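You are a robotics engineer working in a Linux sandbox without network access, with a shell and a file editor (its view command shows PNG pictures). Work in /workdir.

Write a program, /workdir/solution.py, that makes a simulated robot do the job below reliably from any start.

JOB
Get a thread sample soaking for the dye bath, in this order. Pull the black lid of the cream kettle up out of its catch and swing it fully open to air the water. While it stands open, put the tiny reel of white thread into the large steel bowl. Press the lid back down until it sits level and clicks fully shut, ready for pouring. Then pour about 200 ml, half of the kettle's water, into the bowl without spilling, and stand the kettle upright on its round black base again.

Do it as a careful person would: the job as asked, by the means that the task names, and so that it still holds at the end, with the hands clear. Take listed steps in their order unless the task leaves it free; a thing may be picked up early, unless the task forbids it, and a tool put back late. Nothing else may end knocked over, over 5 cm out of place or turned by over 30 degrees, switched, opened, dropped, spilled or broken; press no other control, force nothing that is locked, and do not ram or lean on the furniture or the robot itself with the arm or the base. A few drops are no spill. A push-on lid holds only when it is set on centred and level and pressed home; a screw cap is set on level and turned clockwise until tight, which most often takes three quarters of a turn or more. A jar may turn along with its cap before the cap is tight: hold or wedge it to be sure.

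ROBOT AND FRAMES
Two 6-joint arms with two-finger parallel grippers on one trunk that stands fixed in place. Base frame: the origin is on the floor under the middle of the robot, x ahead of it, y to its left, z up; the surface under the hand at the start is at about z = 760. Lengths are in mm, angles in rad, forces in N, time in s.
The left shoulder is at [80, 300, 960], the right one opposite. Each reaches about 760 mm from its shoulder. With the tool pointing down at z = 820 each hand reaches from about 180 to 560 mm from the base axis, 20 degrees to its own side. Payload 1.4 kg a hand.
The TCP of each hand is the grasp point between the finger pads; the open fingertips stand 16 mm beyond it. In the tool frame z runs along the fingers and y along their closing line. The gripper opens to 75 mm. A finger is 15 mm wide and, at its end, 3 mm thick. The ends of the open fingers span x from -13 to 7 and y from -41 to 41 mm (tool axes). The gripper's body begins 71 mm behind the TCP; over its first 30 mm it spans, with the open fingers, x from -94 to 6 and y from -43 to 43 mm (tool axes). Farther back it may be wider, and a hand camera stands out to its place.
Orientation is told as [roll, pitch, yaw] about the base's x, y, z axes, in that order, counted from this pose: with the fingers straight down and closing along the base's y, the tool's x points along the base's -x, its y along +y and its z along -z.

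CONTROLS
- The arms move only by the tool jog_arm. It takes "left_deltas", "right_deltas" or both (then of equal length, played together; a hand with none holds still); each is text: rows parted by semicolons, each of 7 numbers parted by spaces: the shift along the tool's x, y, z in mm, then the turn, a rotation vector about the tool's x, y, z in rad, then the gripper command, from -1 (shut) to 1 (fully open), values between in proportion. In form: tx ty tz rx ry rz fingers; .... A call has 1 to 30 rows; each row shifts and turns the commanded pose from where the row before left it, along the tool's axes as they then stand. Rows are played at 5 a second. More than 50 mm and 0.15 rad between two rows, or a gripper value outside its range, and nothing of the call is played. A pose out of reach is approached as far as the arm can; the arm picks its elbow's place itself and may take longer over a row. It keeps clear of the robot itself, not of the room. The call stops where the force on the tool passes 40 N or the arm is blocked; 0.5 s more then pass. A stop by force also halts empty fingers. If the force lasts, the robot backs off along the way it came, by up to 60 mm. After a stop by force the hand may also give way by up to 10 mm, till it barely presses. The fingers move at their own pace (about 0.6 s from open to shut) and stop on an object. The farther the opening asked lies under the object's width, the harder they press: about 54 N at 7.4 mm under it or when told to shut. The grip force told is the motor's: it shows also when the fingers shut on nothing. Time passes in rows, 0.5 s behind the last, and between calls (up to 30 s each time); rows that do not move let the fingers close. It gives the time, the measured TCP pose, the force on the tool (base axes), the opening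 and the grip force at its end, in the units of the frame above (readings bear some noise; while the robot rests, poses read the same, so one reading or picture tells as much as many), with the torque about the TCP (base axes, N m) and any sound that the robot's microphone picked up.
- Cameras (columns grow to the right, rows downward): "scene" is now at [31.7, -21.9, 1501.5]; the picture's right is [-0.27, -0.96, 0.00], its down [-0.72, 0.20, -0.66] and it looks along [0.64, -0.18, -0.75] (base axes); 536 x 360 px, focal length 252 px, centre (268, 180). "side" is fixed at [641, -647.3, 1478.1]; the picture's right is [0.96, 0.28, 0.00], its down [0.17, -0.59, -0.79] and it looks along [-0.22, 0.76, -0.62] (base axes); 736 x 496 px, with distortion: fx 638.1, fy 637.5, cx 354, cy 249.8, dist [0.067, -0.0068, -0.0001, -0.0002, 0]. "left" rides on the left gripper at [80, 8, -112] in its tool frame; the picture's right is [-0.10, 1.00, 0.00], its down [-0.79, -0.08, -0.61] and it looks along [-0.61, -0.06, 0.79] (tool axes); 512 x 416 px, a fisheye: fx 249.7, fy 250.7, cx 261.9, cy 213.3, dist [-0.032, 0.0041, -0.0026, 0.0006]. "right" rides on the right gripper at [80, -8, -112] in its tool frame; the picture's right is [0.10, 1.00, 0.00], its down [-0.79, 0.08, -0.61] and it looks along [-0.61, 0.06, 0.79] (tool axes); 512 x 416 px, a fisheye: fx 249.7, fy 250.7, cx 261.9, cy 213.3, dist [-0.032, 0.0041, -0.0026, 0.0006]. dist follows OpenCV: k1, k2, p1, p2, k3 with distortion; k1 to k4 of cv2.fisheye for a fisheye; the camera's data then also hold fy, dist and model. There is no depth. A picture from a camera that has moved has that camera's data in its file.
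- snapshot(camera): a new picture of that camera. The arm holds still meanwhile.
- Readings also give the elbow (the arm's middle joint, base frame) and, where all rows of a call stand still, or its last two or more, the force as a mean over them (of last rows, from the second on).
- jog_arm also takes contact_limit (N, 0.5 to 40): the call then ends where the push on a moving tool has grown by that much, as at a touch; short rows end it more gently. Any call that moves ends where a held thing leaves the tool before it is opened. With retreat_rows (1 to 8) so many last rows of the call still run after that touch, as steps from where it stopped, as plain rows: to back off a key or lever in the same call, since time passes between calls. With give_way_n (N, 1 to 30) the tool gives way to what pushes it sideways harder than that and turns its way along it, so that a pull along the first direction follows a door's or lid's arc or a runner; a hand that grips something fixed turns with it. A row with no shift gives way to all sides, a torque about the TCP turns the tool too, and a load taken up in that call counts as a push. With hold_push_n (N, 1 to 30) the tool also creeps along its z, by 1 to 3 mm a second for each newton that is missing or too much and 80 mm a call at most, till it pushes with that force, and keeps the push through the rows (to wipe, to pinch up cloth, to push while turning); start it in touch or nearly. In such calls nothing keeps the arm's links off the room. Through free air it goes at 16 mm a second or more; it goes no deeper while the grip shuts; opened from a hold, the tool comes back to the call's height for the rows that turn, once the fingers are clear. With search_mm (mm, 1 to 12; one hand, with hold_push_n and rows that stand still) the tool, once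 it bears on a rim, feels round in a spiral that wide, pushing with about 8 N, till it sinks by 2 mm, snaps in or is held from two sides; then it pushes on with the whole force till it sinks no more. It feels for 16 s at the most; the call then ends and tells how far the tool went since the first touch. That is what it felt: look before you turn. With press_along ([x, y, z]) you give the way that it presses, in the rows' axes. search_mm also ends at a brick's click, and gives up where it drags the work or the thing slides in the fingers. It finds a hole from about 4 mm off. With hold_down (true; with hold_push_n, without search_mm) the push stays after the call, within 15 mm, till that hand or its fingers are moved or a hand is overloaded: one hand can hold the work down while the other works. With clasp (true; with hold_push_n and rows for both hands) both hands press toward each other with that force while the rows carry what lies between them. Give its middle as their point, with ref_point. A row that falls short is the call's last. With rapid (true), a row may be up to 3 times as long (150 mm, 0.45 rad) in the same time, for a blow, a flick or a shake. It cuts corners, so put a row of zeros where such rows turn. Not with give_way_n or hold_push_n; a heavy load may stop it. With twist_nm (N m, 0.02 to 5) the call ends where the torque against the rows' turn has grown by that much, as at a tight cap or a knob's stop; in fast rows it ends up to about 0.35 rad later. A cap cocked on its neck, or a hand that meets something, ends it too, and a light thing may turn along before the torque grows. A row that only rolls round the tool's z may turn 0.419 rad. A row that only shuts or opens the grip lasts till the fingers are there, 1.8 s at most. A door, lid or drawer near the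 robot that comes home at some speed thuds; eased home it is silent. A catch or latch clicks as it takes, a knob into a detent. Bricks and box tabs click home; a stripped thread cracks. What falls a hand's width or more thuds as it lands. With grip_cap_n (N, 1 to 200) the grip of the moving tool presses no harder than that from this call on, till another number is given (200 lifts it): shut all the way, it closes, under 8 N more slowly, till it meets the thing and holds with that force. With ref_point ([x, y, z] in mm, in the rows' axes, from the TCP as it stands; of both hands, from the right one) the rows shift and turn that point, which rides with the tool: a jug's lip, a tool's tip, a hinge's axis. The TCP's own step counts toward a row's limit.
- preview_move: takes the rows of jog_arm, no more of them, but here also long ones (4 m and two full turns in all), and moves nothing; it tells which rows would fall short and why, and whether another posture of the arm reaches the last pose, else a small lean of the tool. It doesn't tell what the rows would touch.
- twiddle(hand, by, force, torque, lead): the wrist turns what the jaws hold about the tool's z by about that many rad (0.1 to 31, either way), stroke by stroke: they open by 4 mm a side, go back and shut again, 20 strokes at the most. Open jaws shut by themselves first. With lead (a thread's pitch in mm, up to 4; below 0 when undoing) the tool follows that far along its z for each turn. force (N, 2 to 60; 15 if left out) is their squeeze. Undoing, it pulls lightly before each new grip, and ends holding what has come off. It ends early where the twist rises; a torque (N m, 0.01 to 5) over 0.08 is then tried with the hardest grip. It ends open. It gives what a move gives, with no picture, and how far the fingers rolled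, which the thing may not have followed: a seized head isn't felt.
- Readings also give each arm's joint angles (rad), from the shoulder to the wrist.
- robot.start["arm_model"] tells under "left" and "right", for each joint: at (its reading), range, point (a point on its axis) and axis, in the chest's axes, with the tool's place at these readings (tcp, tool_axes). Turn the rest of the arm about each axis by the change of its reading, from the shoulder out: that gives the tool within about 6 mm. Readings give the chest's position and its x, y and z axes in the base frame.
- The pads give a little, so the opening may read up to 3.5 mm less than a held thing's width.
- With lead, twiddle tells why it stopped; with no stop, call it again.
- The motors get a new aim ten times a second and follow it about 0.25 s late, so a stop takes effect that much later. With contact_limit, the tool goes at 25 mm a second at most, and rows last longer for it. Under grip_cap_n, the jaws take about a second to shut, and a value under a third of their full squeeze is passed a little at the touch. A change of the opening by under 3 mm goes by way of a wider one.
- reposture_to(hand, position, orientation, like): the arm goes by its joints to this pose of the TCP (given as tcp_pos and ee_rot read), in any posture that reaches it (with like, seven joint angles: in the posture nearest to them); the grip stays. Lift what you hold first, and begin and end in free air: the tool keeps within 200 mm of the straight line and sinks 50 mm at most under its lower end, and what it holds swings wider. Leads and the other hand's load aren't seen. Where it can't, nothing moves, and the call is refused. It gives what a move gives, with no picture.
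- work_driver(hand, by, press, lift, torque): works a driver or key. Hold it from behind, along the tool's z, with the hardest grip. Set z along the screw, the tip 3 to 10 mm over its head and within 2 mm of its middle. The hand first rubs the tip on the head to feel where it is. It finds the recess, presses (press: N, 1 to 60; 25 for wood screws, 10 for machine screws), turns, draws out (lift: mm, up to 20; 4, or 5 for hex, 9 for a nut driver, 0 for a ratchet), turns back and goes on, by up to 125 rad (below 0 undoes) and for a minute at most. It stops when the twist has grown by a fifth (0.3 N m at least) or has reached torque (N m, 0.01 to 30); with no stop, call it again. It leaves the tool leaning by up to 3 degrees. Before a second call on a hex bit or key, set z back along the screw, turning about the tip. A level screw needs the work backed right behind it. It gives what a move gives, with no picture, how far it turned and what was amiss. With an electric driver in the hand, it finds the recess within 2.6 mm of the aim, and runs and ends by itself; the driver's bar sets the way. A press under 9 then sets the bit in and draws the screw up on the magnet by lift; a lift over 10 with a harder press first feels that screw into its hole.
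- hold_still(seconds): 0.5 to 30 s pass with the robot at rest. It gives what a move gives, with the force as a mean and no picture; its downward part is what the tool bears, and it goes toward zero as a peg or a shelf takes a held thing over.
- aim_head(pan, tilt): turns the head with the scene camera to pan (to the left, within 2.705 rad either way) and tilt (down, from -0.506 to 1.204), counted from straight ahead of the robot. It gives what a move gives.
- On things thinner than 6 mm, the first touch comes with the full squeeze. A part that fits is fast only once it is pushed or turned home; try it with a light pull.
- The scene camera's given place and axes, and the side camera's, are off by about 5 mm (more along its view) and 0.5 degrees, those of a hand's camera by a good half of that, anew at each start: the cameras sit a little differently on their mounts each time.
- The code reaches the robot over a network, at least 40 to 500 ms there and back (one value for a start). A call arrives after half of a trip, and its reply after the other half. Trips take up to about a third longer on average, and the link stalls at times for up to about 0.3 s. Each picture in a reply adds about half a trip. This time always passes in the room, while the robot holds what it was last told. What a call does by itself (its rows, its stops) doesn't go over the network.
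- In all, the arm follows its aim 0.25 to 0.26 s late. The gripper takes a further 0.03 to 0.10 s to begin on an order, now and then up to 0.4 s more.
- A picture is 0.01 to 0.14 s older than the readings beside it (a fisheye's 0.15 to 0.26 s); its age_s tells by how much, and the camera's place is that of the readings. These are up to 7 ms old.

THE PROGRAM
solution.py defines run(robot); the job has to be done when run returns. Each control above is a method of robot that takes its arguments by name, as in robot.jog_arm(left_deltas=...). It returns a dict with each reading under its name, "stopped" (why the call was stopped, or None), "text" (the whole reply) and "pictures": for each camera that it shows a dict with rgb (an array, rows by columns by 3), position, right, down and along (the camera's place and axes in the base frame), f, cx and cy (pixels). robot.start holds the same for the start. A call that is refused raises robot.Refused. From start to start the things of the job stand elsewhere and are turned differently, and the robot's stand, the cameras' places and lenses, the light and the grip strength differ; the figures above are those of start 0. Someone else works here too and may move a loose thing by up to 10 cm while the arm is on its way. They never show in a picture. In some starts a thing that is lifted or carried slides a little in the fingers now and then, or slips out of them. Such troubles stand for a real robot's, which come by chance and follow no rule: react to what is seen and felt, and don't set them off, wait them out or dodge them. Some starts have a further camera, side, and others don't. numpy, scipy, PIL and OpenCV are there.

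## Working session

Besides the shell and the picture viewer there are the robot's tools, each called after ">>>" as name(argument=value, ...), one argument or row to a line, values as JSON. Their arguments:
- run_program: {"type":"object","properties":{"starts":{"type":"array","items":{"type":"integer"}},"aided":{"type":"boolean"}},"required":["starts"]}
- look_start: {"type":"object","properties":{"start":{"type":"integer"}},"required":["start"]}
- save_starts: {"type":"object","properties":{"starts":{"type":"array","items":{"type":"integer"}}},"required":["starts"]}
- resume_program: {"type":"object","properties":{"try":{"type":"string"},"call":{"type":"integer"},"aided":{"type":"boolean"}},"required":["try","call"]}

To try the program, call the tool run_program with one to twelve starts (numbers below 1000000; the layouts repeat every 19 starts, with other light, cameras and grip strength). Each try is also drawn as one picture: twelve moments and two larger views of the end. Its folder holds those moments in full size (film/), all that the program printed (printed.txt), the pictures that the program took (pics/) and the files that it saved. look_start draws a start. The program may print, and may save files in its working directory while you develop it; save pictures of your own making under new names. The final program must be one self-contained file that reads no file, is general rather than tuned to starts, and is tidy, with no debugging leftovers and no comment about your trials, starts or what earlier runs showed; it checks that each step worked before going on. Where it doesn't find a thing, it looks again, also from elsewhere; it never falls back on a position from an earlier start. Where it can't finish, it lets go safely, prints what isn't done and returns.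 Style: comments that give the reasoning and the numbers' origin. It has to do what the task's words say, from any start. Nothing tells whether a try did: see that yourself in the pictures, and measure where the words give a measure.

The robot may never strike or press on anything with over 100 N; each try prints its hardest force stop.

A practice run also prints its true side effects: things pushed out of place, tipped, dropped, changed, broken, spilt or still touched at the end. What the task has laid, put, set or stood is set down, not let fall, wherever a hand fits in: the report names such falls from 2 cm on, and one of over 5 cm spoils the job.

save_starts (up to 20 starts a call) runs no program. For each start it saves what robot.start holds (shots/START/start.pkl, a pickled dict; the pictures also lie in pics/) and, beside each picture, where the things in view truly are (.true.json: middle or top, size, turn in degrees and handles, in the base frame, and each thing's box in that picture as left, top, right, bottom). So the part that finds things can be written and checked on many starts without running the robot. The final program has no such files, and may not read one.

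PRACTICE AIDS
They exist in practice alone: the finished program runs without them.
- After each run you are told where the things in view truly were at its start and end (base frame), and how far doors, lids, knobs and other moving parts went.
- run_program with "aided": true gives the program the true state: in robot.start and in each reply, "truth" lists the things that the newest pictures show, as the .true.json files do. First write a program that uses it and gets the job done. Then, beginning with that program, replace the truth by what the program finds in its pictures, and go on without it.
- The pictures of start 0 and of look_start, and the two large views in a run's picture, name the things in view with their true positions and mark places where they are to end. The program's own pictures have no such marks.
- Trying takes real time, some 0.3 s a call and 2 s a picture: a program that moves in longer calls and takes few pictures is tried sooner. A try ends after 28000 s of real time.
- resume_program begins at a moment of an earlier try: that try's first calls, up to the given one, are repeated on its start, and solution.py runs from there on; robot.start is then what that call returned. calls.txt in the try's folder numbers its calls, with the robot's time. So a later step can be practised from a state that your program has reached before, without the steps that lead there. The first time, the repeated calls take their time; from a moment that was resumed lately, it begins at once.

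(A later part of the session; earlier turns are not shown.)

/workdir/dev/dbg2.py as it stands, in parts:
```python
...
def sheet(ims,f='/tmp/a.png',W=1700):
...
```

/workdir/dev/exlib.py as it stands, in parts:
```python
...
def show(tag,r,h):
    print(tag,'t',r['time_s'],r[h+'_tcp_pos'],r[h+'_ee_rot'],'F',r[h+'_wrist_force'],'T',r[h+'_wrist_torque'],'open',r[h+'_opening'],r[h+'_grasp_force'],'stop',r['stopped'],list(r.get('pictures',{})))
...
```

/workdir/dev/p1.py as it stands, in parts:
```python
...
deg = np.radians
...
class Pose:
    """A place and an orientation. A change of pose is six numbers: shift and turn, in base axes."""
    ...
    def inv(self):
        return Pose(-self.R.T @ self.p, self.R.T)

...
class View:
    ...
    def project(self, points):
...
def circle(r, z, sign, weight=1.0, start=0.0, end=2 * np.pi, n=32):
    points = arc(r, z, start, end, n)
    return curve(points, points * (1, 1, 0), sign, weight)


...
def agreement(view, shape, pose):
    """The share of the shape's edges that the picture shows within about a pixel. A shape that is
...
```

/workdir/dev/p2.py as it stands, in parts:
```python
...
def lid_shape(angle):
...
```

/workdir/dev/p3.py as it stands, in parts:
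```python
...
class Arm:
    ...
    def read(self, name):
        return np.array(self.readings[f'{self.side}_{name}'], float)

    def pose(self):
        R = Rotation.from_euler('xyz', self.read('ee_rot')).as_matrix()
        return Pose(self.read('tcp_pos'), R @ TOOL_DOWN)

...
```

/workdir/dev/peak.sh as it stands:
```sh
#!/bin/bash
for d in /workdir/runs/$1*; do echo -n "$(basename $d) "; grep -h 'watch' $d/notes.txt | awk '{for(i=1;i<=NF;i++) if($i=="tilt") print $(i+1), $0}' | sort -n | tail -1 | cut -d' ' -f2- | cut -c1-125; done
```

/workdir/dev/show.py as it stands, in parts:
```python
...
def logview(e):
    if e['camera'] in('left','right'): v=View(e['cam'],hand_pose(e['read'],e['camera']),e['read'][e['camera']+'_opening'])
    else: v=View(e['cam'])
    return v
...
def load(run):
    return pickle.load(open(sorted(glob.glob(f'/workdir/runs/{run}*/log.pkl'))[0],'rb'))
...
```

```bash
cd /workdir/dev; cat p1.py p2.py
```

```text
import itertools

import cv2
import numpy as np
from scipy.spatial.transform import Rotation

deg = np.radians
UP = np.array([0.0, 0.0, 1.0])
TOOL_DOWN = np.diag([-1.0, 1.0, -1.0])      # the tool's axes at roll, pitch and yaw zero
TABLE = 760.0                               # the work surface, from the task sheet


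class Failed(Exception):
    """A step cannot be finished; the text says why."""


class FellShort(Failed):
    """A straight move ended at the limit of a joint."""


# ------------------------------------------------------------------ geometry

def unit(v):
    v = np.asarray(v, float)
    return v / (np.linalg.norm(v, axis=-1, keepdims=True) + 1e-12)


def turn(vector):
    return Rotation.from_rotvec(np.asarray(vector, float)).as_matrix()


class Pose:
    """A place and an orientation. A change of pose is six numbers: shift and turn, in base axes."""

    def __init__(self, p=(0, 0, 0), R=np.eye(3)):
        self.p, self.R = np.array(p, float), np.array(R, float)

    def __matmul__(self, other):
        return Pose(self.p + self.R @ other.p, self.R @ other.R)

    def __call__(self, points):
        return np.asarray(points, float) @ self.R.T + self.p

    def inv(self):
        return Pose(-self.R.T @ self.p, self.R.T)

    def moved(self, change):
        return Pose(self.p + change[:3], turn(change[3:]) @ self.R)

    def minus(self, other):
        return np.r_[self.p - other.p, Rotation.from_matrix(self.R @ other.R.T).as_rotvec()]

    def shifted(self, shift):
        return Pose(self.p + shift, self.R)

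    def back(self, mm):
        """A tool pose drawn back along its fingers."""
        return self.shifted(-mm * self.R[:, 2])

    def upright(self, about=(0, 0, 0)):
        """The same without its lean; the point `about` of the thing stays where it is."""
        R = turn(UP * self.yaw())
        return Pose(self(about) - R @ about, R)

    def yaw(self):
        return np.arctan2(self.R[1, 0] - self.R[0, 1], self.R[0, 0] + self.R[1, 1])

    def lean(self):
        return np.arccos(np.clip(self.R[2, 2], -1, 1))


def standing(x, y, z, yaw=0.0):
    return Pose((x, y, z), turn(UP * yaw))


def pointing(pitch, yaw):
    """Tool axes: fingers `pitch` below level towards `yaw`, closing level, camera underneath."""
    return turn(UP * yaw) @ turn((0, pitch - np.pi / 2, 0)) @ TOOL_DOWN


def hand_solids(opening):
    """The gripper as convex pieces in the tool frame, from the task sheet and its own camera."""
    solids = [[(x, y, z) for x in (-96, 10) for y in (-50, 50) for z in (-72, -90)],      # rails
              [(x, y, z) for x in (-96, -45) for y in (-50, 50) for z in (-52, -72)],     # slides
              [(x, y, z) for x in (-75, -10) for y in (-33, 33) for z in (-90, -190)]]    # motors
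    wedge = ((-13, 0, 16), (7, 0, 16), (-13, 3, 16), (7, 3, 16), (-62, 0, -42), (-62, 20, -55),
             (12, 0, -66), (12, 25, -58), (12, 25, -70), (-62, 0, -70), (-62, 25, -70))
    solids += [[(x, s * (opening / 2 + y), z) for x, y, z in wedge] for s in (-1, 1)]
    return [np.array(s, float) for s in solids]


def fill(solid):
    """Points all over a convex piece: along the lines between any two of its corners."""
    t = np.linspace(0, 1, 5)[:, None, None, None]
    return np.unique((solid[None, :, None] * t + solid[None, None] * (1 - t)).reshape(-1, 3), axis=0)


# ------------------------------------------------------------------ pictures

class View:
    """A picture with its camera. For a hand's camera `hand` is the tool pose that goes with it."""

    def __init__(self, picture, hand=None, opening=75.0, correction=Pose()):
        self.rgb = np.ascontiguousarray(picture['rgb'][:, :, :3]).astype(np.float32)
        self.log = np.log(self.rgb + 20)        # ratios of brightness do not depend on exposure
        self.pose = Pose(picture['position'], np.array([picture[k] for k in ('right', 'down', 'along')]).T)
        self.focal = np.array([picture['f'], picture.get('fy', picture['f'])])
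        self.centre = np.array([picture['cx'], picture['cy']]) - 0.5
        self.fisheye = picture.get('model') == 'fisheye'
        self.dist = np.array(picture['dist'] if self.fisheye else np.zeros(4), float)
        self.pivot = self.pose.p if hand is None else correction(hand.p)
        free = np.zeros(self.rgb.shape[:2], np.uint8)
        free[2:-2, 2:-2] = 1
        if hand is not None:                    # the fisheye's dark corners and the gripper hide things
            v, u = np.indices(free.shape)
            free[np.hypot(u - self.centre[0], v - self.centre[1]) > 252] = 0
            for solid in hand_solids(opening):
                cv2.fillConvexPoly(free, cv2.convexHull(self.project(hand(fill(solid))).astype(np.int32)), 0)
            free = cv2.erode(free, np.ones((5, 5), np.uint8))
        self.free = free.astype(np.float32)
        self.pose = correction @ self.pose

    def project(self, points):
        c = (np.asarray(points, float) - self.pose.p) @ self.pose.R
        r = np.hypot(c[..., 0], c[..., 1]) + 1e-9
        if self.fisheye:
            a, k = np.arctan2(r, c[..., 2]), self.dist
            a2 = a * a
            a = a * (1 + a2 * (k[0] + a2 * (k[1] + a2 * (k[2] + a2 * k[3]))))
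        else:
            a = r / np.maximum(c[..., 2], 1.0)
        return c[..., :2] * (a / r)[..., None] * self.focal + self.centre


def sample(image, uv):
    """Bilinear values at any array of pixel places, zero outside (cv2.remap wants a 2-D map)."""
    flat = np.asarray(uv, np.float32).reshape(-1, 2)
    grid = np.r_[flat, np.zeros((-len(flat) % 1024, 2), np.float32)].reshape(-1, 1024, 2)
    values = cv2.remap(image, grid, None, cv2.INTER_LINEAR).reshape((-1,) + image.shape[2:])
    return values[:len(flat)].reshape(uv.shape[:-1] + image.shape[2:])


# A thing is known by its shape: a function that gives, for an eye in the thing's own frame, the
# edges that this eye sees. Each row holds a point, the edge's direction, the way out of the thing,
# a sign (1: brighter inside, -1: darker inside, 0: either) and a weight.

def curve(points, out, sign, weight=1.0):
    n = len(points)
    return np.c_[points, unit(np.gradient(points, axis=0)), np.broadcast_to(out, (n, 3)),
                 np.full(n, sign), np.full(n, weight)]


def arc(r, z, start=0.0, end=2 * np.pi, n=32):
    a = start + (end - start) * (np.arange(n) + 0.5) / n
    return np.c_[r * np.cos(a), r * np.sin(a), np.full(n, float(z))]


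def circle(r, z, sign, weight=1.0, start=0.0, end=2 * np.pi, n=32):
    points = arc(r, z, start, end, n)
    return curve(points, points * (1, 1, 0), sign, weight)


def flanks(eye, low, high, n, sign, weight=1.0):
    """The two edges of a cone between the (radius, height) pairs, and the angles where they lie."""
    r_eye = low[0] + (high[0] - low[0]) * (eye[2] - low[1]) / (high[1] - low[1])
    half = np.arccos(np.clip(r_eye / (np.hypot(eye[0], eye[1]) + 1e-9), -1, 1))
    angles = np.arctan2(eye[1], eye[0]) + np.array([-half, half])
    r, z = np.linspace(low, high, n).T
    return [curve(np.c_[r * np.cos(a), r * np.sin(a), z], (np.cos(a), np.sin(a), 0), sign, weight)
            for a in angles], angles


def silhouette(eye, solid, n, sign, weight=1.0):
    """The outline of a convex solid that is given by points on it."""
    middle = solid.mean(0)
    axes = np.linalg.svd((middle - eye)[None])[2]
    seen = (solid - eye) @ axes.T
    flat = seen[:, 1:] / seen[:, :1]
    loop = cv2.convexHull(flat.astype(np.float32), returnPoints=False)[:, 0]
    loop = np.r_[loop, loop[0]]
    way = np.r_[0, np.cumsum(np.linalg.norm(np.diff(flat[loop], axis=0), axis=1))]
    at = way[-1] * (np.arange(n) + 0.5) / n
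    points = np.stack([np.interp(at, way, solid[loop, i]) for i in range(3)], 1)
    return curve(points, points - middle, sign, weight)


def placed(edges, pose):
    return np.c_[pose(edges[:, :3]), edges[:, 3:6] @ pose.R.T, edges[:, 6:9] @ pose.R.T, edges[:, 9:]]


def in_picture(view, edges):
    """Pixel places of edges given in the base frame, and their outward normals in the picture."""
    uv = view.project(edges[:, :3])
    along = unit(view.project(edges[:, :3] + 0.1 * edges[:, 3:6]) - uv)
    normal = np.c_[-along[:, 1], along[:, 0]]
    out = view.project(edges[:, :3] + 0.1 * unit(edges[:, 6:9])) - uv
    return uv, normal * np.where((out * normal).sum(1) < 0, -1, 1)[:, None]


def contrast(inner, outer, sign):
    """How well two colours fit an edge of this sign; a change of hue counts for unsigned ones."""
    d = inner - outer
    bright = (d[..., 0] + d[..., 1] + d[..., 2]) / 3
    return np.where(sign == 0, np.abs(bright) + np.abs(d[..., 0] - d[..., 2]), sign * bright)


def doubt(pose, pivot, shift, swing, slide=0.0, spin=0.0):
    """Columns of likely pose changes: the camera's own shift and its swing about `pivot`, and the
    thing's slide and spin on the table."""
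    columns = [np.r_[e * np.hypot(shift, slide * (1 - e[2])), 0, 0, 0] for e in np.eye(3)]
    columns += [np.r_[np.cross(e, pose.p - pivot), e] * swing for e in np.eye(3)]
    return np.array(columns + [np.r_[0, 0, 0, UP * spin]]).T


def edge_score(view, image, points, edges, normal, gap):
    """Mean contrast across the edges, for many placings (first axis of `points`) at once."""
    uv = view.project(points)
    inner, outer = uv - gap * normal, uv + gap * normal
    seen = sample(view.free, inner) * sample(view.free, outer)
    # Capping keeps one strong edge from outvoting the shape; hidden points get a small flat vote.
    votes = np.clip(contrast(sample(image, inner), sample(image, outer), edges[:, 9]), -0.5, 0.5)
    return (votes * seen + 0.15 * (1 - seen)) @ edges[:, 10] / edges[:, 10].sum()


def search(view, shape, guess, spread, width, n=1200):
    """Coarse fit: draw poses from `spread`, keep the best and narrow down, from blurred to sharp.
    Contrast is taken no farther from an edge than `width`, half the thing's thinnest main part."""
    rng = np.random.default_rng(0)
    k = spread.shape[1]
    draws, pose = rng.normal(size=(3 * n, k)), guess
    draws[0] = 0
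    for gap in (14, 9, 6, 4, 2.5):
        edges = shape(pose.inv()(view.pose.p))
        now = placed(edges, pose)
        gaps = np.clip(width * view.focal[0] / np.linalg.norm(now[:, :3] - view.pose.p, axis=1), 1.5, gap)
        image = cv2.GaussianBlur(view.log, (0, 0), np.median(gaps) / 2)
        changes = draws @ spread.T
        points = edges[:, :3] @ (turn(changes[:, 3:]) @ guess.R).transpose(0, 2, 1)
        points += (guess.p + changes[:, :3])[:, None]
        score = edge_score(view, image, points, edges, in_picture(view, now)[1], gaps[:, None])
        top = draws[np.argsort(0.0015 * (draws ** 2).sum(1) - score)[:40]]
        pose = guess.moved(spread @ top[0])
        scatter = rng.multivariate_normal(np.zeros(k), 0.25 * np.cov(top.T) + 0.002 * np.eye(k), n)
        draws = top[(40 * rng.random(n) ** 2).astype(int)] + scatter
        draws[:5] = top[:5]
    return pose


def find_edges(view, edges, reach):
    """For each edge point the offset (pixels, outward) to the best true edge within `reach`."""
    uv, normal = in_picture(view, edges)
    steps = np.arange(-reach - 1.5, reach + 1.6, 0.5)
    line = uv[:, None] + steps[:, None] * normal[:, None]
    aside = np.c_[normal[:, 1], -normal[:, 0]][:, None]
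    profile = np.sqrt(sum(sample(view.rgb, line + k * aside) for k in (-1, 0, 1)) / 3 + 20) / 5
    steps = steps[2:-2]
    c = contrast(profile[:, :-4], profile[:, 4:], edges[:, 9:10]) * (sample(view.free, line[:, 2:-2]) > 0.99)
    peak = (c[:, 1:-1] >= c[:, :-2]) & (c[:, 1:-1] > c[:, 2:])
    merit = np.minimum(c[:, 1:-1], 0.35) * peak * np.exp(-0.8 * (steps[1:-1] / reach) ** 2)
    i, j = np.arange(len(edges)), merit.argmax(1) + 1
    before, at, after = c[i, j - 1], c[i, j], c[i, j + 1]
    offset = steps[j] + 0.25 * np.clip((before - after) / np.minimum(before - 2 * at + after, -1e-6), -1, 1)
    seen = sample(view.free, uv) > 0.99
    strength = np.clip((at - 0.04) / 0.15, 0, 1) * (merit[i, j - 1] > 0) * seen
    return uv, normal, offset, strength, seen


def agreement(view, shape, pose):
    """The share of the shape's edges that the picture shows within about a pixel. A shape that is
    mostly out of sight cannot score."""
    edges = placed(shape(pose.inv()(view.pose.p)), pose)
    _, _, offset, strength, seen = find_edges(view, edges, 2)
    hits = np.minimum(2 * strength, 1) * np.exp(-0.4 * offset ** 2)
    return hits @ edges[:, 10] / max(seen @ edges[:, 10], 0.5 * edges[:, 10].sum())


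def refine(view, shape, pose, guess, spread, reaches=(5, 4, 3, 3, 2, 2, 2)):
    """Fine fit: robust least squares of the shape onto the nearest edges, held by the guess."""
    hold = np.linalg.inv(spread @ spread.T + np.diag([1e-4] * 3 + [1e-8] * 3))
    for reach in reaches:
        edges = placed(shape(pose.inv()(view.pose.p)), pose)
        uv, normal, offset, strength, _ = find_edges(view, edges, reach)
        slope = np.stack([((view.project(edges[:, :3] + 0.1 * e) - uv) * normal).sum(1) * 10 for e in np.eye(3)], 1)
        J = np.c_[slope, np.cross(edges[:, :3] - pose.p, slope)]
        change = np.zeros(6)
        for _ in range(4):
            w = strength * edges[:, 10] / (1 + ((offset - J @ change) / (0.4 * reach)) ** 2) ** 2
            change = np.linalg.solve((J.T * w) @ J + hold, (J.T * w) @ offset - hold @ pose.minus(guess))
        pose = pose.moved(change)
    return pose


def fit(view, shape, guess, spread, width):
    """The pose of a thing near `guess` and how well it agrees with the picture."""
    poses = [refine(view, shape, start, guess, spread) for start in (search(view, shape, guess, spread, width), guess)]
    return max(((pose, agreement(view, shape, pose)) for pose in poses), key=lambda found: found[1])


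def sweep(view, shape, pose, step, gap, count):
    """Slide a shape, posed as given, all over the table; the best places, best first."""
    image = cv2.GaussianBlur(view.log, (0, 0), gap / 2)
    tile = np.arange(-50 + step / 2, 50, step)
    shifts = np.stack(np.meshgrid(tile, tile, [0.0]), -1).reshape(-1, 3)
    places, scores = [], []
    for x in np.arange(250, 851, 100):          # all that the arms can reach, and a margin
        for y in np.arange(-550, 551, 100):     # edges look much the same within one tile
            middle = Pose((x, y, pose.p[2]), pose.R)
            edges = placed(shape(middle.inv()(view.pose.p)), middle)
            normal = in_picture(view, edges)[1]
            scores.append(edge_score(view, image, edges[:, :3] + shifts[:, None], edges, normal, gap))
            places.append(middle.p + shifts)
    places, scores = np.vstack(places), np.concatenate(scores)
    found = []
    for _ in range(count):
        found.append(Pose(places[scores.argmax()], pose.R))
        scores[np.linalg.norm(places - found[-1].p, axis=1) < 4 * step] = -1
    return found


# ------------------------------------------------------------------ the things
# Their sizes were measured in pictures. The kettle's frame lies in the middle of its underside,
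# with x towards the spout; the bowl's under its middle; the reel's in its middle, z along its hole.

SEAT = TABLE + 16                   # the kettle's underside when it stands on its base
HINGE = np.array([-62.0, 0.0, 198.0])
KNOB = np.array([13.0, 0.0, 222.5])
LID_OPEN = deg(82)                  # the hinge's stop
LIP = np.array([80.0, 0.0, 195.0])
HANDLE = np.array([-125.0, 0.0, 95.0])
RIM, RIM_Z, FLOOR, FLOOR_Z = 128.0, 124.0, 56.0, 3.0        # the bowl
WALL = np.array([(FLOOR, FLOOR_Z), (76, 20), (91, 40), (103, 65), (113, 95), (120, RIM_Z)])     # inside
REEL_R, REEL_HALF = 14.0, 21.5

LID_SOLID = np.vstack([arc(r, z, n=48) for r, z in ((58.5, 197), (58.5, 201), (50, 205), (30, 209), (5, 210.5))])
LID_SOLID[:, 0] = np.minimum(LID_SOLID[:, 0], 38)           # it is cut off short of the spout
KNOB_SOLID = np.vstack([arc(r, z) for r, z in ((8.5, -4.5), (11.6, -2), (11.6, 2), (9.5, 4))]) + KNOB


def kettle_radius(z):
    return 78.7 - 0.11 * (z - 19.4)


def handle_line():
    """The handle's middle line: out from the top, down at a slant, and back in."""
    a = np.linspace(0, np.pi / 2, 5)
    x = np.r_[-68, -77, -89 - 29.8 * np.sin(a), np.full(8, -118.8), -89 - 29.8 * np.cos(a), -82]
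    z = np.r_[183.3, 183.3, 153.5 + 29.8 * np.cos(a), np.linspace(153.5, 75, 10)[1:-1], 75 - 29.8 * np.sin(a), 45.2]
    x = x - 8.4 * (183.3 - z) / 138 * np.clip((-x - 79) / 40, 0, 1)
    return np.c_[x, 0 * x, z - np.where(z > 120, 6.0, 5.0) * (x + 118.8) / 60]


def lid_pose(angle):
    """Where the lid stands in the kettle's frame when it is opened by `angle`."""
    return Pose(HINGE, turn((0, -angle, 0))) @ Pose(-HINGE)


def unhidden(edges, eye):
    """Without the edges that the kettle's own body hides."""
    way = edges[:, None, :3] + unit(eye - edges[:, :3])[:, None] * np.array([[4], [10], [20], [35], [55], [80], [110]])
    inside = np.hypot(way[..., 0], way[..., 1]) < kettle_radius(way[..., 2]) - 1.5
    return edges[~(inside & (way[..., 2] > 0) & (way[..., 2] < 196)).any(1)]


def kettle_round(eye):
    """What looks the same however the kettle is turned: the cream cone between its black ends."""
    parts, (a0, a1) = flanks(eye, (kettle_radius(28), 28), (kettle_radius(165), 165), 18, 0)
    foot, top = arc(77.8, 19.4, a0 + 0.1, a1 - 0.1, 24), arc(58.0, 192.7, a0 + 0.1, a1 - 0.1, 24)
    return np.vstack(parts + [curve(foot, -UP, 1), curve(top, UP, 1)])


def kettle_body(eye):
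    """The kettle without its lid: cone, black handle and the black frame of the gauge."""
    cone = kettle_round(eye)
    parts = [cone[(cone[:, 2] < 190) | (cone[:, 0] < 36)]]          # the spout bulges out of the rim
    line = handle_line()
    aside = unit(np.cross(np.gradient(line, axis=0), line - eye))
    parts += [curve(line + s * 10.8 * aside, s * aside, -1) for s in (-1, 1)]
    z = np.linspace(43, 140, 8)
    for s, end in ((-1, 37.6), (1, 145.6)):
        a = 1.35 + s * 0.17 * (kettle_radius(z) / 69) ** 0.19
        parts.append(curve(np.c_[kettle_radius(z) * np.cos(a), kettle_radius(z) * np.sin(a), z], (-s, 0, 0), -1))
        parts.append(curve(arc(kettle_radius(end), end, 1.23, 1.47, 3), s * UP, -1))
    return unhidden(np.vstack(parts), eye)


def lid_shape(angle):
    def shape(eye):
        lid = lid_pose(angle)
        near = lid.inv()(eye)
        plate, knob = silhouette(near, LID_SOLID, 40, 0, 0.5), silhouette(near, KNOB_SOLID, 16, -1)
        return unhidden(placed(np.vstack([plate, knob]), lid), eye)
    return shape


def kettle_shape(angle):
    return lambda eye: np.vstack([kettle_body(eye), lid_shape(angle)(eye)])


def base_shape(eye):
    """The empty base, a dish: the far side of its rim, outside and in, and the dark near side."""
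    _, (a0, a1) = flanks(eye, (89, 0), (89, 20), 2, 0)
    return np.vstack([circle(86.2, 28.3, 0, 1, a1, a0 + 2 * np.pi, 20), circle(89.1, 24.4, 1, 1, a0, a1, 20),
                      circle(79, 21, -1, 1, a1 + 0.2, a0 + 2 * np.pi - 0.2, 16), circle(87.4, 4.5, -1, 1, a0, a1, 20)])


def bowl_shape(eye):
    """The bright rim, and the edge of the flat floor as far as it shows over the rim."""
    floor = circle(FLOOR + 2, FLOOR_Z + 1, 1, 0.7, n=32)
    way = floor[:, :3] + (eye - floor[:, :3]) * (RIM_Z - FLOOR_Z) / (eye[2] - FLOOR_Z)
    return np.vstack([circle(RIM, RIM_Z, 1, n=72), floor[np.hypot(way[:, 0], way[:, 1]) < RIM - 12]])


def reel_shape(eye):
    """The white flange that faces the eye, the far flange, and the greyer thread between them."""
    end = REEL_HALF if eye[2] > 0 else -REEL_HALF
    parts, (a0, a1) = flanks(eye, (12.5, -15), (12.5, 15), 5, 0, 0.5)
    near = np.vstack([arc(REEL_R, end), arc(REEL_R, end * 0.88)])
    parts += [silhouette(eye, near, 24, 1), curve(arc(REEL_R, -end, a0, a1, 10), -end * UP, 1)]
    return np.vstack(parts)


# ------------------------------------------------------------------ finding them

# A right fit agrees by 0.7 to 0.95. Near a good guess a wrong one stays under 0.35, or 0.5 for the
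# small reel on the streaky table; the best of a whole table full of clutter can reach 0.6 to 0.7.
SURE, SURE_ANYWHERE = 0.55, 0.72


def best(fits):
    return max(fits, key=lambda found: found[1])


def candidates(view, shape, z):
    """The three best fits of a round thing that stands anywhere on the table."""
    return [fit(view, shape, pose, doubt(pose, view.pivot, 4, 0.01, 8), 9)
            for pose in sweep(view, shape, standing(0, 0, z), 10, 3, 3)]


def locate_kettle(view):
    """First the cone, then the way that handle and gauge are turned; a cone of yarn has neither."""
    fits = []
    for cone, _ in candidates(view, kettle_round, SEAT):
        turned = [cone @ standing(0, 0, 0, yaw) for yaw in deg(np.arange(0, 360, 6))]
        guess = max(turned, key=lambda pose: agreement(view, kettle_body, pose))
        fits.append(fit(view, kettle_body, guess, doubt(guess, view.pivot, 3, 0.005, 3, 0.08), 9))
    return best(fits)


def lid_angle(view, kettle):
    angles = deg(np.arange(0.0, 90.0))
    return angles[np.argmax([agreement(view, lid_shape(angle), kettle) for angle in angles])]


def white_spots(view, bowl, kettle, middle, radius):
    """Where the reel may be within `radius` of `middle`, likeliest first. On a map of the table, 3 mm a
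    cell, it is solid white over 9 mm with less white all round; the lamps' glare is streaky and wears away."""
    steps = np.arange(-radius - 60, radius + 60, 3.0)
    places = np.stack(np.meshgrid(middle[0] + steps, middle[1] + steps, [TABLE + 30]), -1)[:, :, 0]
    free = view.free.copy()
    for solid in (bowl(np.vstack([arc(RIM, RIM_Z), arc(FLOOR, 0)])), kettle(np.vstack([arc(78, 0), arc(60, 200)]))):
        cv2.fillConvexPoly(free, cv2.convexHull(view.project(solid).astype(np.int32)), 0)
    uv = view.project(places)
    white = sample(view.rgb.min(2), uv)
    core = cv2.GaussianBlur(cv2.erode(white, np.ones((3, 3), np.uint8)), (0, 0), 1)
    soft = cv2.GaussianBlur(np.where(sample(view.free, uv) > 0.5, white, 160).astype(np.float32), (0, 0), 1.5)
    ring = np.sort([np.roll(soft, step, (0, 1)) for step in arc(15, 0, n=12)[:, :2].round().astype(int)], 0)[-3]
    score, spots = (core - 0.75 * ring) * sample(free, uv), []
    score[(np.linalg.norm(places[..., :2] - middle[:2], axis=-1) > radius) | (places[..., 0] < 270)] = -np.inf
    for _ in range(3):
        spots.append(places[np.unravel_index(score.argmax(), score.shape)])
        score[np.linalg.norm(places - spots[-1], axis=-1) < 30] = -np.inf
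    return spots


def locate_reel(view, place):
    """The reel near a place on the table: standing, or lying one of four ways."""
    poses = [standing(*place[:2], TABLE + REEL_HALF)]
    poses += [standing(*place[:2], TABLE + REEL_R, yaw) @ Pose(R=turn((0, np.pi / 2, 0))) for yaw in deg([0, 45, 90, 135])]
    return best(fit(view, reel_shape, pose, doubt(pose, view.pivot, 9, deg(1.5), 6, 0.25), 5) for pose in poses)


def floor_taken(bowl, view):
    """Whether something lies in the bowl. Its bare floor is smooth, with no streak more than 7 grey
    levels darker than what is round it; the reel's outline and shadow are 15 and more."""
    steps = np.arange(-80, 81.0)
    places = np.stack(np.meshgrid(steps, steps, [FLOOR_Z]), -1)[:, :, 0]
    uv = view.project(bowl(places))
    grey = sample(view.rgb.mean(2), uv)
    streaks = cv2.GaussianBlur(grey, (0, 0), 4) - cv2.GaussianBlur(grey, (0, 0), 1.5)
    inside = (np.hypot(places[..., 0], places[..., 1]) < FLOOR - 9) * sample(view.free, uv)
    note('floor', np.percentile(streaks * inside, 99.5))
    return np.percentile(streaks * inside, 99.5) > 10
```

```bash
cd /workdir/dev; ./peak.sh 024; ls ../runs | tail -12; for s in 10 12; do echo == $s; grep -v -E 'watch' ../runs/024_start$s/notes.txt | head -40 | cut -c1-260; done
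```

```text
024_start10 #133 t=204 watch 0.70 true [ 582.6 -157.9  969.4] tilt 81.91 lean -0.8 | fit-true [ -3.9 -10.6   1. ] [-1.   0.5  0.7] | err 
024_start11 #143 t=225 watch 0.70 true [ 565.8 -148.6  966.2] tilt 82.57 lean 0.6 | fit-true [-18.3   0.3   1.4] [-1.   0.3 -2.7] | err [
024_start12 #171 t=270 watch 0.68 true [ 574.8 -144.6  969.7] tilt 82.75 lean -0.1 | fit-true [-20.6  -0.5   1.5] [-0.8  0.1 -2.8] | err 
024_start13 #130 t=202 watch 0.70 true [ 560.2 -124.1  968.5] tilt 82.41 lean -0.2 | fit-true [-0.4 -1.3  1.2] [-0.6  0.2  0.5] | err [ 0
024_start14 #151 t=282 watch 0.67 true [601.3 -96.5 967.7] tilt 81.99 lean 0.1 | fit-true [1.  0.2 2.2] [-0.9  0.2 -2.5] | err [ 0.2 -0.1
024_start6 #143 t=211 watch 0.72 true [ 619.4 -187.1  965.9] tilt 82.49 lean 0.8 | fit-true [5.2 2.6 3.7] [-1.8 -0.   2.3] | err [-1.2 -
022_start9
023_start3
023_start6
023_start7
023_start8
023_start9
024_start10
024_start11
024_start12
024_start13
024_start14
024_start6
== 10
      fit #6 kettle_round 0.85 [-3.3 -4.3  9.5] [-0.4 -0.2 -0. ]
      fit #6 kettle_round 0.66 [4.2 7.1 5.4] [ 0.3 -0.1  0. ]
      fit #6 kettle_body 0.91 [-2.1  0.4  3.3] [-0.   0.  -0.3]
      fit #6 bowl_shape 0.86 [-10.8  -6.1  10.7] [-0.  -0.7 -0.1]
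#6 t=8 survey 0.91 0.86 <[ 549.5 -148.9  788.9] [-0.2  0.4 89.7]> <[564.2  98.9 770.7] [-0.  -0.7 -0.1]>
      fit #8 kettle_body 0.88 [14.9 36.2 13.6] [ 3.3 -2.3  2.1]
#8 t=17 lid 0.00
      fit #11 kettle_shape 0.76 [  1.5 -10.9  -3.9] [-0.7  0.2 -0.5]
   !! 18 33.9 None ["right hand out of reach, approached as far as the arm can: row 1 (row 1: the arm can't take that pose from this posture; short by 0.0 mm and 0.07 rad)"]
#18 t=34 TROUBLE open the lid a pose is out of reach
      fit #22 kettle_round 0.83 [-6.8  4.6  6.8] [-0.1 -0.   0.1]
      fit #22 kettle_round 0.62 [4.3 5.3 4. ] [ 0.1 -0.2  0.1]
      fit #22 kettle_body 0.9 [-2.4  0.9  4.4] [-0.1 -0.  -0.6]
      fit #22 kettle_body 0.61 [-0.4  0.9 -0.7] [ 0.  0. -3.]
      fit #22 bowl_shape 0.85 [-10.8  -6.2  10.7] [-0.  -0.7 -0.1]
#22 t=41 survey 0.90 0.85 <[ 555.8 -149.5  787.2] [-0.   0.2 95.5]> <[564.2  98.8 770.7] [-0.  -0.7 -0.1]>
      fit #26 kettle_body 0.6 [14.   0.3  6.6] [-4.1 -1.2  0.9]
#26 t=52 lid 80.00
      fit #30 kettle_round 0.84 [-6.8  4.7  7. ] [-0.1 -0.   0.1]
      fit #30 kettle_round 0.64 [4.3 6.  4.9] [ 0.2 -0.2  0. ]
      fit #30 kettle_body 0.91 [-2.5  0.9  4.4] [-0.1 -0.  -0.6]
      fit #30 bowl_shape 0.85 [-10.8  -6.2  10.7] [-0.  -0.7 -0.1]
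#30 t=60 survey 0.91 0.85 <[ 555.7 -149.5  787.4] [-0.   0.2 95.5]> <[564.2  98.8 770.7] [-0.  -0.7 -0.1]>
      fit #34 reel_shape 0.89 [-5.1 -4.9 -6.2] [-0.2  0.9 -0.3]
      fit #34 reel_shape 0.65 [-2.3 -4.9 -0.1] [ -0.2   0.  -19.3]
      fit #34 reel_shape 0.33 [-3.4  7.  -2.9] [ 0.3  0.3 -4.1]
      fit #34 reel_shape 0.64 [-2.3 -7.6 -1.1] [-0.4  0.2 62.4]
      fit #34 reel_shape 0.65 [-3.  -7.1 -0.1] [-0.4  0.1 18.2]
      fit #34 reel_shape 0.19 [ 2.2 27.7 -7.1] [1.4 0.2 1.8]
      fit #34 reel_shape 0.47 [-0.1 23.9 -9. ] [  1.2   0.2 -19.2]
      fit #34 reel_shape 0.34 [ 6.6 39.1 -9.5] [  1.9   0.1 -33.6]
      fit #34 reel_shape 0.22 [-10.8   9.  -11.3] [0.6 1.  7.2]
      fit #34 reel_shape 0.43 [-1.8 20.5 -8.8] [ 1.   0.4 10.8]
      fit #34 reel_shape 0.88 [-26.7  14.9  -8.8] [0.7 1.6 0.6]
      fit #34 reel_shape 0.61 [-21.7  14.3  -4.1] [  0.6   0.9 -18.8]
      fit #34 reel_shape 0.25 [11.4 18.   2.4] [  0.9  -0.6 -23.7]
      fit #34 reel_shape 0.3 [ -3.5 -14.4   3.1] [-0.7  0.  23.5]
      fit #34 reel_shape 0.61 [-23.1  11.8  -4.2] [ 0.5  1.  17.1]
#34 t=70 reel? [393. 142. 790.] 0.89 <[389.9 160.1 775.3] [-0.2  0.9 -0.3]>
      fit #38 reel_shape 0.85 [ 3.8 -3.7 -1.9] [ 0.5  0.4 -0.3]
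== 12
      fit #6 kettle_round 0.85 [-8.   3.7  6.5] [-0.  0.  0.]
      fit #6 kettle_round 0.67 [1.  8.5 3.6] [ 0.3 -0.1  0.1]
      fit #6 kettle_body 0.92 [-3.   1.   3.7] [-0.   0.  -0.5]
      fit #6 kettle_body 0.65 [0.4 0.9 0. ] [ 0.  -0.  -0.7]
      fit #6 bowl_shape 0.89 [-16.5  -1.2  10. ] [ 0.  -0.5  0.1]
#6 t=8 survey 0.92 0.89 <[ 544.  -140.3  786.2] [ 0.   0.  89.5]> <[578.5 123.8 770. ] [ 0.  -0.5  0.1]>
      fit #8 kettle_body 0.87 [13.5 13.7  4.7] [ 2.7 -0.7 -0.6]
#8 t=17 lid 0.00
      fit #10 kettle_shape 0.75 [ 0.2  1.3 -2.1] [ 0.1  0.2 -0. ]
      fit #19 kettle_body 0.91 [-3.6 -9.5  4.5] [-0.8  2.   1.3]
#19 t=34 lid 0.00
#19 t=34 TROUBLE open the lid the lid is not fully open
      fit #23 kettle_round 0.85 [-8.4  3.9  5.3] [-0. -0.  0.]
      fit #23 kettle_round 0.61 [ 4.   6.8 -1.1] [ 0.2 -0.1  0.2]
      fit #23 kettle_round 0.64 [0.4 8.5 3.8] [ 0.3 -0.   0.1]
      fit #23 kettle_body 0.9 [-2.1  0.5  4.2] [-0.1 -0.   0.1]
      fit #23 kettle_body 0.63 [-0.   0.3  0.2] [ 0.   0.  -0.5]
      fit #23 bowl_shape 0.89 [-16.6  -1.2  10. ] [ 0.1 -0.5  0.1]
#23 t=42 survey 0.90 0.89 <[ 544.5 -140.6  785.6] [-0.1  0.1 90.2]> <[578.4 123.8 770. ] [ 0.1 -0.5  0.1]>
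      fit #26 kettle_body 0.88 [12.1 13.8  4.2] [ 2.6 -0.6 -0.4]
#26 t=51 lid 74.00
      fit #29 kettle_shape 0.76 [-2.6 -5.6  3.1] [-0.2  1.9  0. ]
      fit #38 kettle_body 0.93 [ 0.3 -3.1  0. ] [-0.5  0.3  0.4]
#38 t=72 lid 1.00
#38 t=72 TROUBLE open the lid the lid is not fully open
      fit #42 kettle_round 0.82 [-8.7  3.9  5.4] [-0.1 -0.   0.1]
      fit #42 kettle_round 0.65 [0.5 8.4 3.9] [ 0.3 -0.   0.1]
      fit #42 kettle_body 0.9 [-2.   0.4  4.2] [-0.  -0.   0.3]
      fit #42 kettle_body 0.63 [-0.2  1.7  0.8] [ 0.  -0.   0.6]
      fit #42 bowl_shape 0.89 [-16.6  -1.2  10. ] [ 0.1 -0.5  0.1]
#42 t=80 survey 0.90 0.89 <[ 544.3 -140.7  785.6] [-0.1  0.1 90.3]> <[578.4 123.8 770. ] [ 0.1 -0.5  0.1]>
      fit #45 kettle_body 0.87 [12.4 13.   3.9] [ 2.7 -0.4 -0.6]
#45 t=88 lid 74.00
      fit #48 kettle_shape 0.76 [-1.2 -5.2  3.8] [-0.5  1.6  0.3]
      fit #60 kettle_body 0.92 [-1.4 -2.2 -0.3] [-0.2  0.4 -0. ]
#60 t=111 lid 79.00
      fit #64 kettle_round 0.86 [-7.1  2.8  5.8] [ 0.1 -0.  -0. ]
      fit #64 kettle_round 0.64 [0.3 8.3 3.9] [ 0.3 -0.   0.1]
      fit #64 kettle_body 0.9 [-2.6  1.   3.8] [-0.  -0.  -0.2]
      fit #64 kettle_body 0.63 [-0.2  1.6  0.7] [ 0.  -0.   0.4]
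```

```bash
cd /workdir/dev; cat show.py; ./show.py 024_start12 19 26 38 60; sed -n 1,65p ../runs/024_start12/calls.txt | cut -c1-160
```

```text
#!/usr/bin/env python3
# show.py run n[:gamma] ... [--full] [--H=400]: the pictures of these calls with their fits
import sys
exec(open('/workdir/dev/p1.py').read()+open('/workdir/dev/p2.py').read())
from dbg2 import *
def logview(e):
    if e['camera'] in('left','right'): v=View(e['cam'],hand_pose(e['read'],e['camera']),e['read'][e['camera']+'_opening'])
    else: v=View(e['cam'])
    return v
def shape_of(f):
    s=globals()[f['name']]
    return s(f['angle']) if f['angle'] is not None else s
def load(run):
    return pickle.load(open(sorted(glob.glob(f'/workdir/runs/{run}*/log.pkl'))[0],'rb'))
if __name__=='__main__':
    args=[a for a in sys.argv[1:] if not a.startswith('--')]; full='--full' in sys.argv; raw='--raw' in sys.argv
    H=int(([a[4:] for a in sys.argv if a.startswith('--H=')] or [400])[0]); ims=[]
    for a in args:
        if not a.isdigit() or a.startswith('0'): L={e['n']:e for e in load(a)}; continue
        e=L[int(a)]; v=logview(e)
        if full or not e['fits']:
            sc=H/v.rgb.shape[0]; im=cv2.resize((255*(v.rgb/255)**.75).astype(np.uint8),None,fx=sc,fy=sc,interpolation=cv2.INTER_CUBIC)
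            for f in ([] if raw else e['fits']):
                v.pose=Pose(*f['view']); P=Pose(*f['pose']); o=shape_of(f)(P.inv()(v.pose.p))
                for p in v.project(P(o[:,:3])): cv2.circle(im,tuple((((p+.5)*sc-.5)*16).astype(int).tolist()),16,(255,0,0),-1,cv2.LINE_AA,4)
            if e['camera']!='scene': im=np.ascontiguousarray(im[::-1,::-1])
            cv2.putText(im,a,(4,16),0,.55,(255,255,0),2); ims.append(im)
        else:
            for f in e['fits']:
                v.pose=Pose(*f['view']); im=overlay(v,Pose(*f['pose']),shape_of(f),H,pad=20)
                if e['camera']!='scene': im=np.ascontiguousarray(im[::-1,::-1])
                cv2.putText(im,f"{a} {f['score']:.2f}",(4,16),0,.55,(255,255,0),2); ims.append(im)
    sheet(ims)
1 1.5 s jog_arm
2 3.5 s jog_arm
3 4.9 s jog_arm
4 7.0 s jog_arm
5 8.2 s aim_head
6 8.3 s snapshot
7 16.6 s jog_arm
8 16.7 s snapshot
9 18.9 s jog_arm
10 19.0 s snapshot
11 21.6 s jog_arm
12 22.4 s jog_arm
13 23.6 s jog_arm
14 29.1 s jog_arm
15 30.1 s jog_arm
16 32.1 s jog_arm
17 33.0 s jog_arm
18 33.8 s jog_arm
19 33.9 s snapshot
20 37.2 s jog_arm
21 41.3 s jog_arm
22 42.4 s aim_head
23 42.5 s snapshot
24 50.6 s jog_arm
25 51.4 s jog_arm
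26 51.5 s snapshot
27 55.6 s jog_arm
28 56.4 s jog_arm
29 56.5 s snapshot
30 59.2 s jog_arm
31 60.0 s jog_arm
32 61.5 s jog_arm
33 66.9 s jog_arm
34 68.0 s jog_arm
35 70.0 s jog_arm
36 70.8 s jog_arm
37 71.7 s jog_arm
38 71.8 s snapshot
39 75.0 s jog_arm
40 79.0 s jog_arm
41 80.2 s aim_head
42 80.3 s snapshot
43 87.5 s jog_arm
44 88.3 s jog_arm
45 88.4 s snapshot
46 92.1 s jog_arm
47 93.0 s jog_arm
48 93.1 s snapshot
49 95.6 s jog_arm
50 96.4 s jog_arm
51 97.3 s jog_arm
52 98.1 s jog_arm
53 98.9 s jog_arm
54 100.5 s jog_arm
55 105.9 s jog_arm
56 107.0 s jog_arm
57 109.0 s jog_arm
58 109.8 s jog_arm
59 110.7 s jog_arm
60 110.8 s snapshot
61 113.9 s jog_arm
62 118.0 s jog_arm
63 119.1 s aim_head
64 119.2 s snapshot
65 124.3 s aim_head
```

View /tmp/a.png

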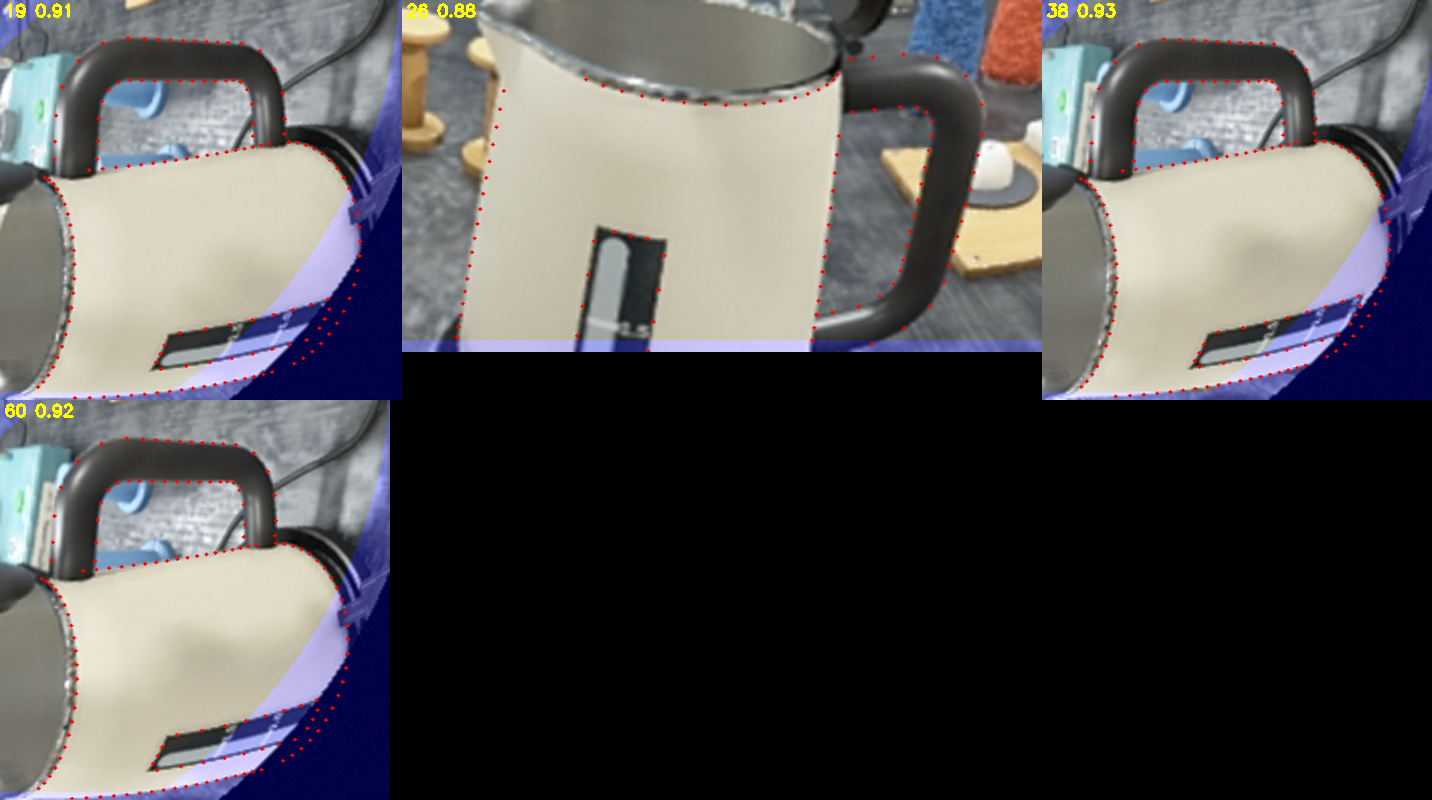

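```bash
cd /workdir/dev; cat > t25.py <<'EOF'
import sys
sys.argv=['x']+sys.argv[1:]
exec(open('/workdir/dev/show.py').read().split("if __name__")[0])
def note(*a): pass
run=sys.argv[1]; L={e['n']:e for e in load(run)}
ims=[]
for n in map(int,sys.argv[2:]):
    e=L[n]; v=logview(e); f=e['fits'][0]; k=Pose(*f['pose'])
    sc=[agreement(v,lid_shape(deg(a)),k) for a in range(0,90)]
    t=[x for x in e['truth'] if x['name']=='kettle lid'] if e['truth'] else None
    print(n,'truth',t[0].get('now') if t else None,'best',np.argmax(sc),' '.join(f'{a}:{sc[a]:.2f}' for a in list(range(0,8,2))+list(range(66,90,2))))
    S=2; im=cv2.resize((255*(v.rgb/255)**.75).astype(np.uint8),None,fx=S,fy=S,interpolation=cv2.INTER_CUBIC)
    for ang,col in ((0,(255,0,0)),(82,(0,255,0))):
        o=lid_shape(deg(ang))(k.inv()(v.pose.p))
        for p in v.project(k(o[:,:3])): cv2.circle(im,tuple((((p+.5)*S-.5)*16).astype(int).tolist()),24,col,-1,cv2.LINE_AA,4)
    ims.append(np.ascontiguousarray(im[::-1,::-1][:700,100:800]))
sheet(ims)
EOF
python3 t25.py 024_start12 19 26 38 60
```

```text
19 truth 81.8 best 0 0:0.58 2:0.40 4:0.35 6:0.29 66:0.17 68:0.24 70:0.18 72:0.23 74:0.32 76:0.35 78:0.46 80:0.52 82:0.30 84:0.28 86:0.25 88:0.26
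26 truth 81.8 best 74 0:0.41 2:0.34 4:0.21 6:0.19 66:0.27 68:0.25 70:0.34 72:0.42 74:0.53 76:0.47 78:0.46 80:0.34 82:0.17 84:0.13 86:0.17 88:0.18
38 truth 82.0 best 1 0:0.49 2:0.41 4:0.37 6:0.29 66:0.12 68:0.15 70:0.19 72:0.25 74:0.23 76:0.35 78:0.42 80:0.49 82:0.28 84:0.31 86:0.24 88:0.18
60 truth 82.0 best 79 0:0.40 2:0.50 4:0.31 6:0.39 66:0.17 68:0.14 70:0.17 72:0.29 74:0.24 76:0.33 78:0.45 80:0.54 82:0.30 84:0.32 86:0.18 88:0.14
```

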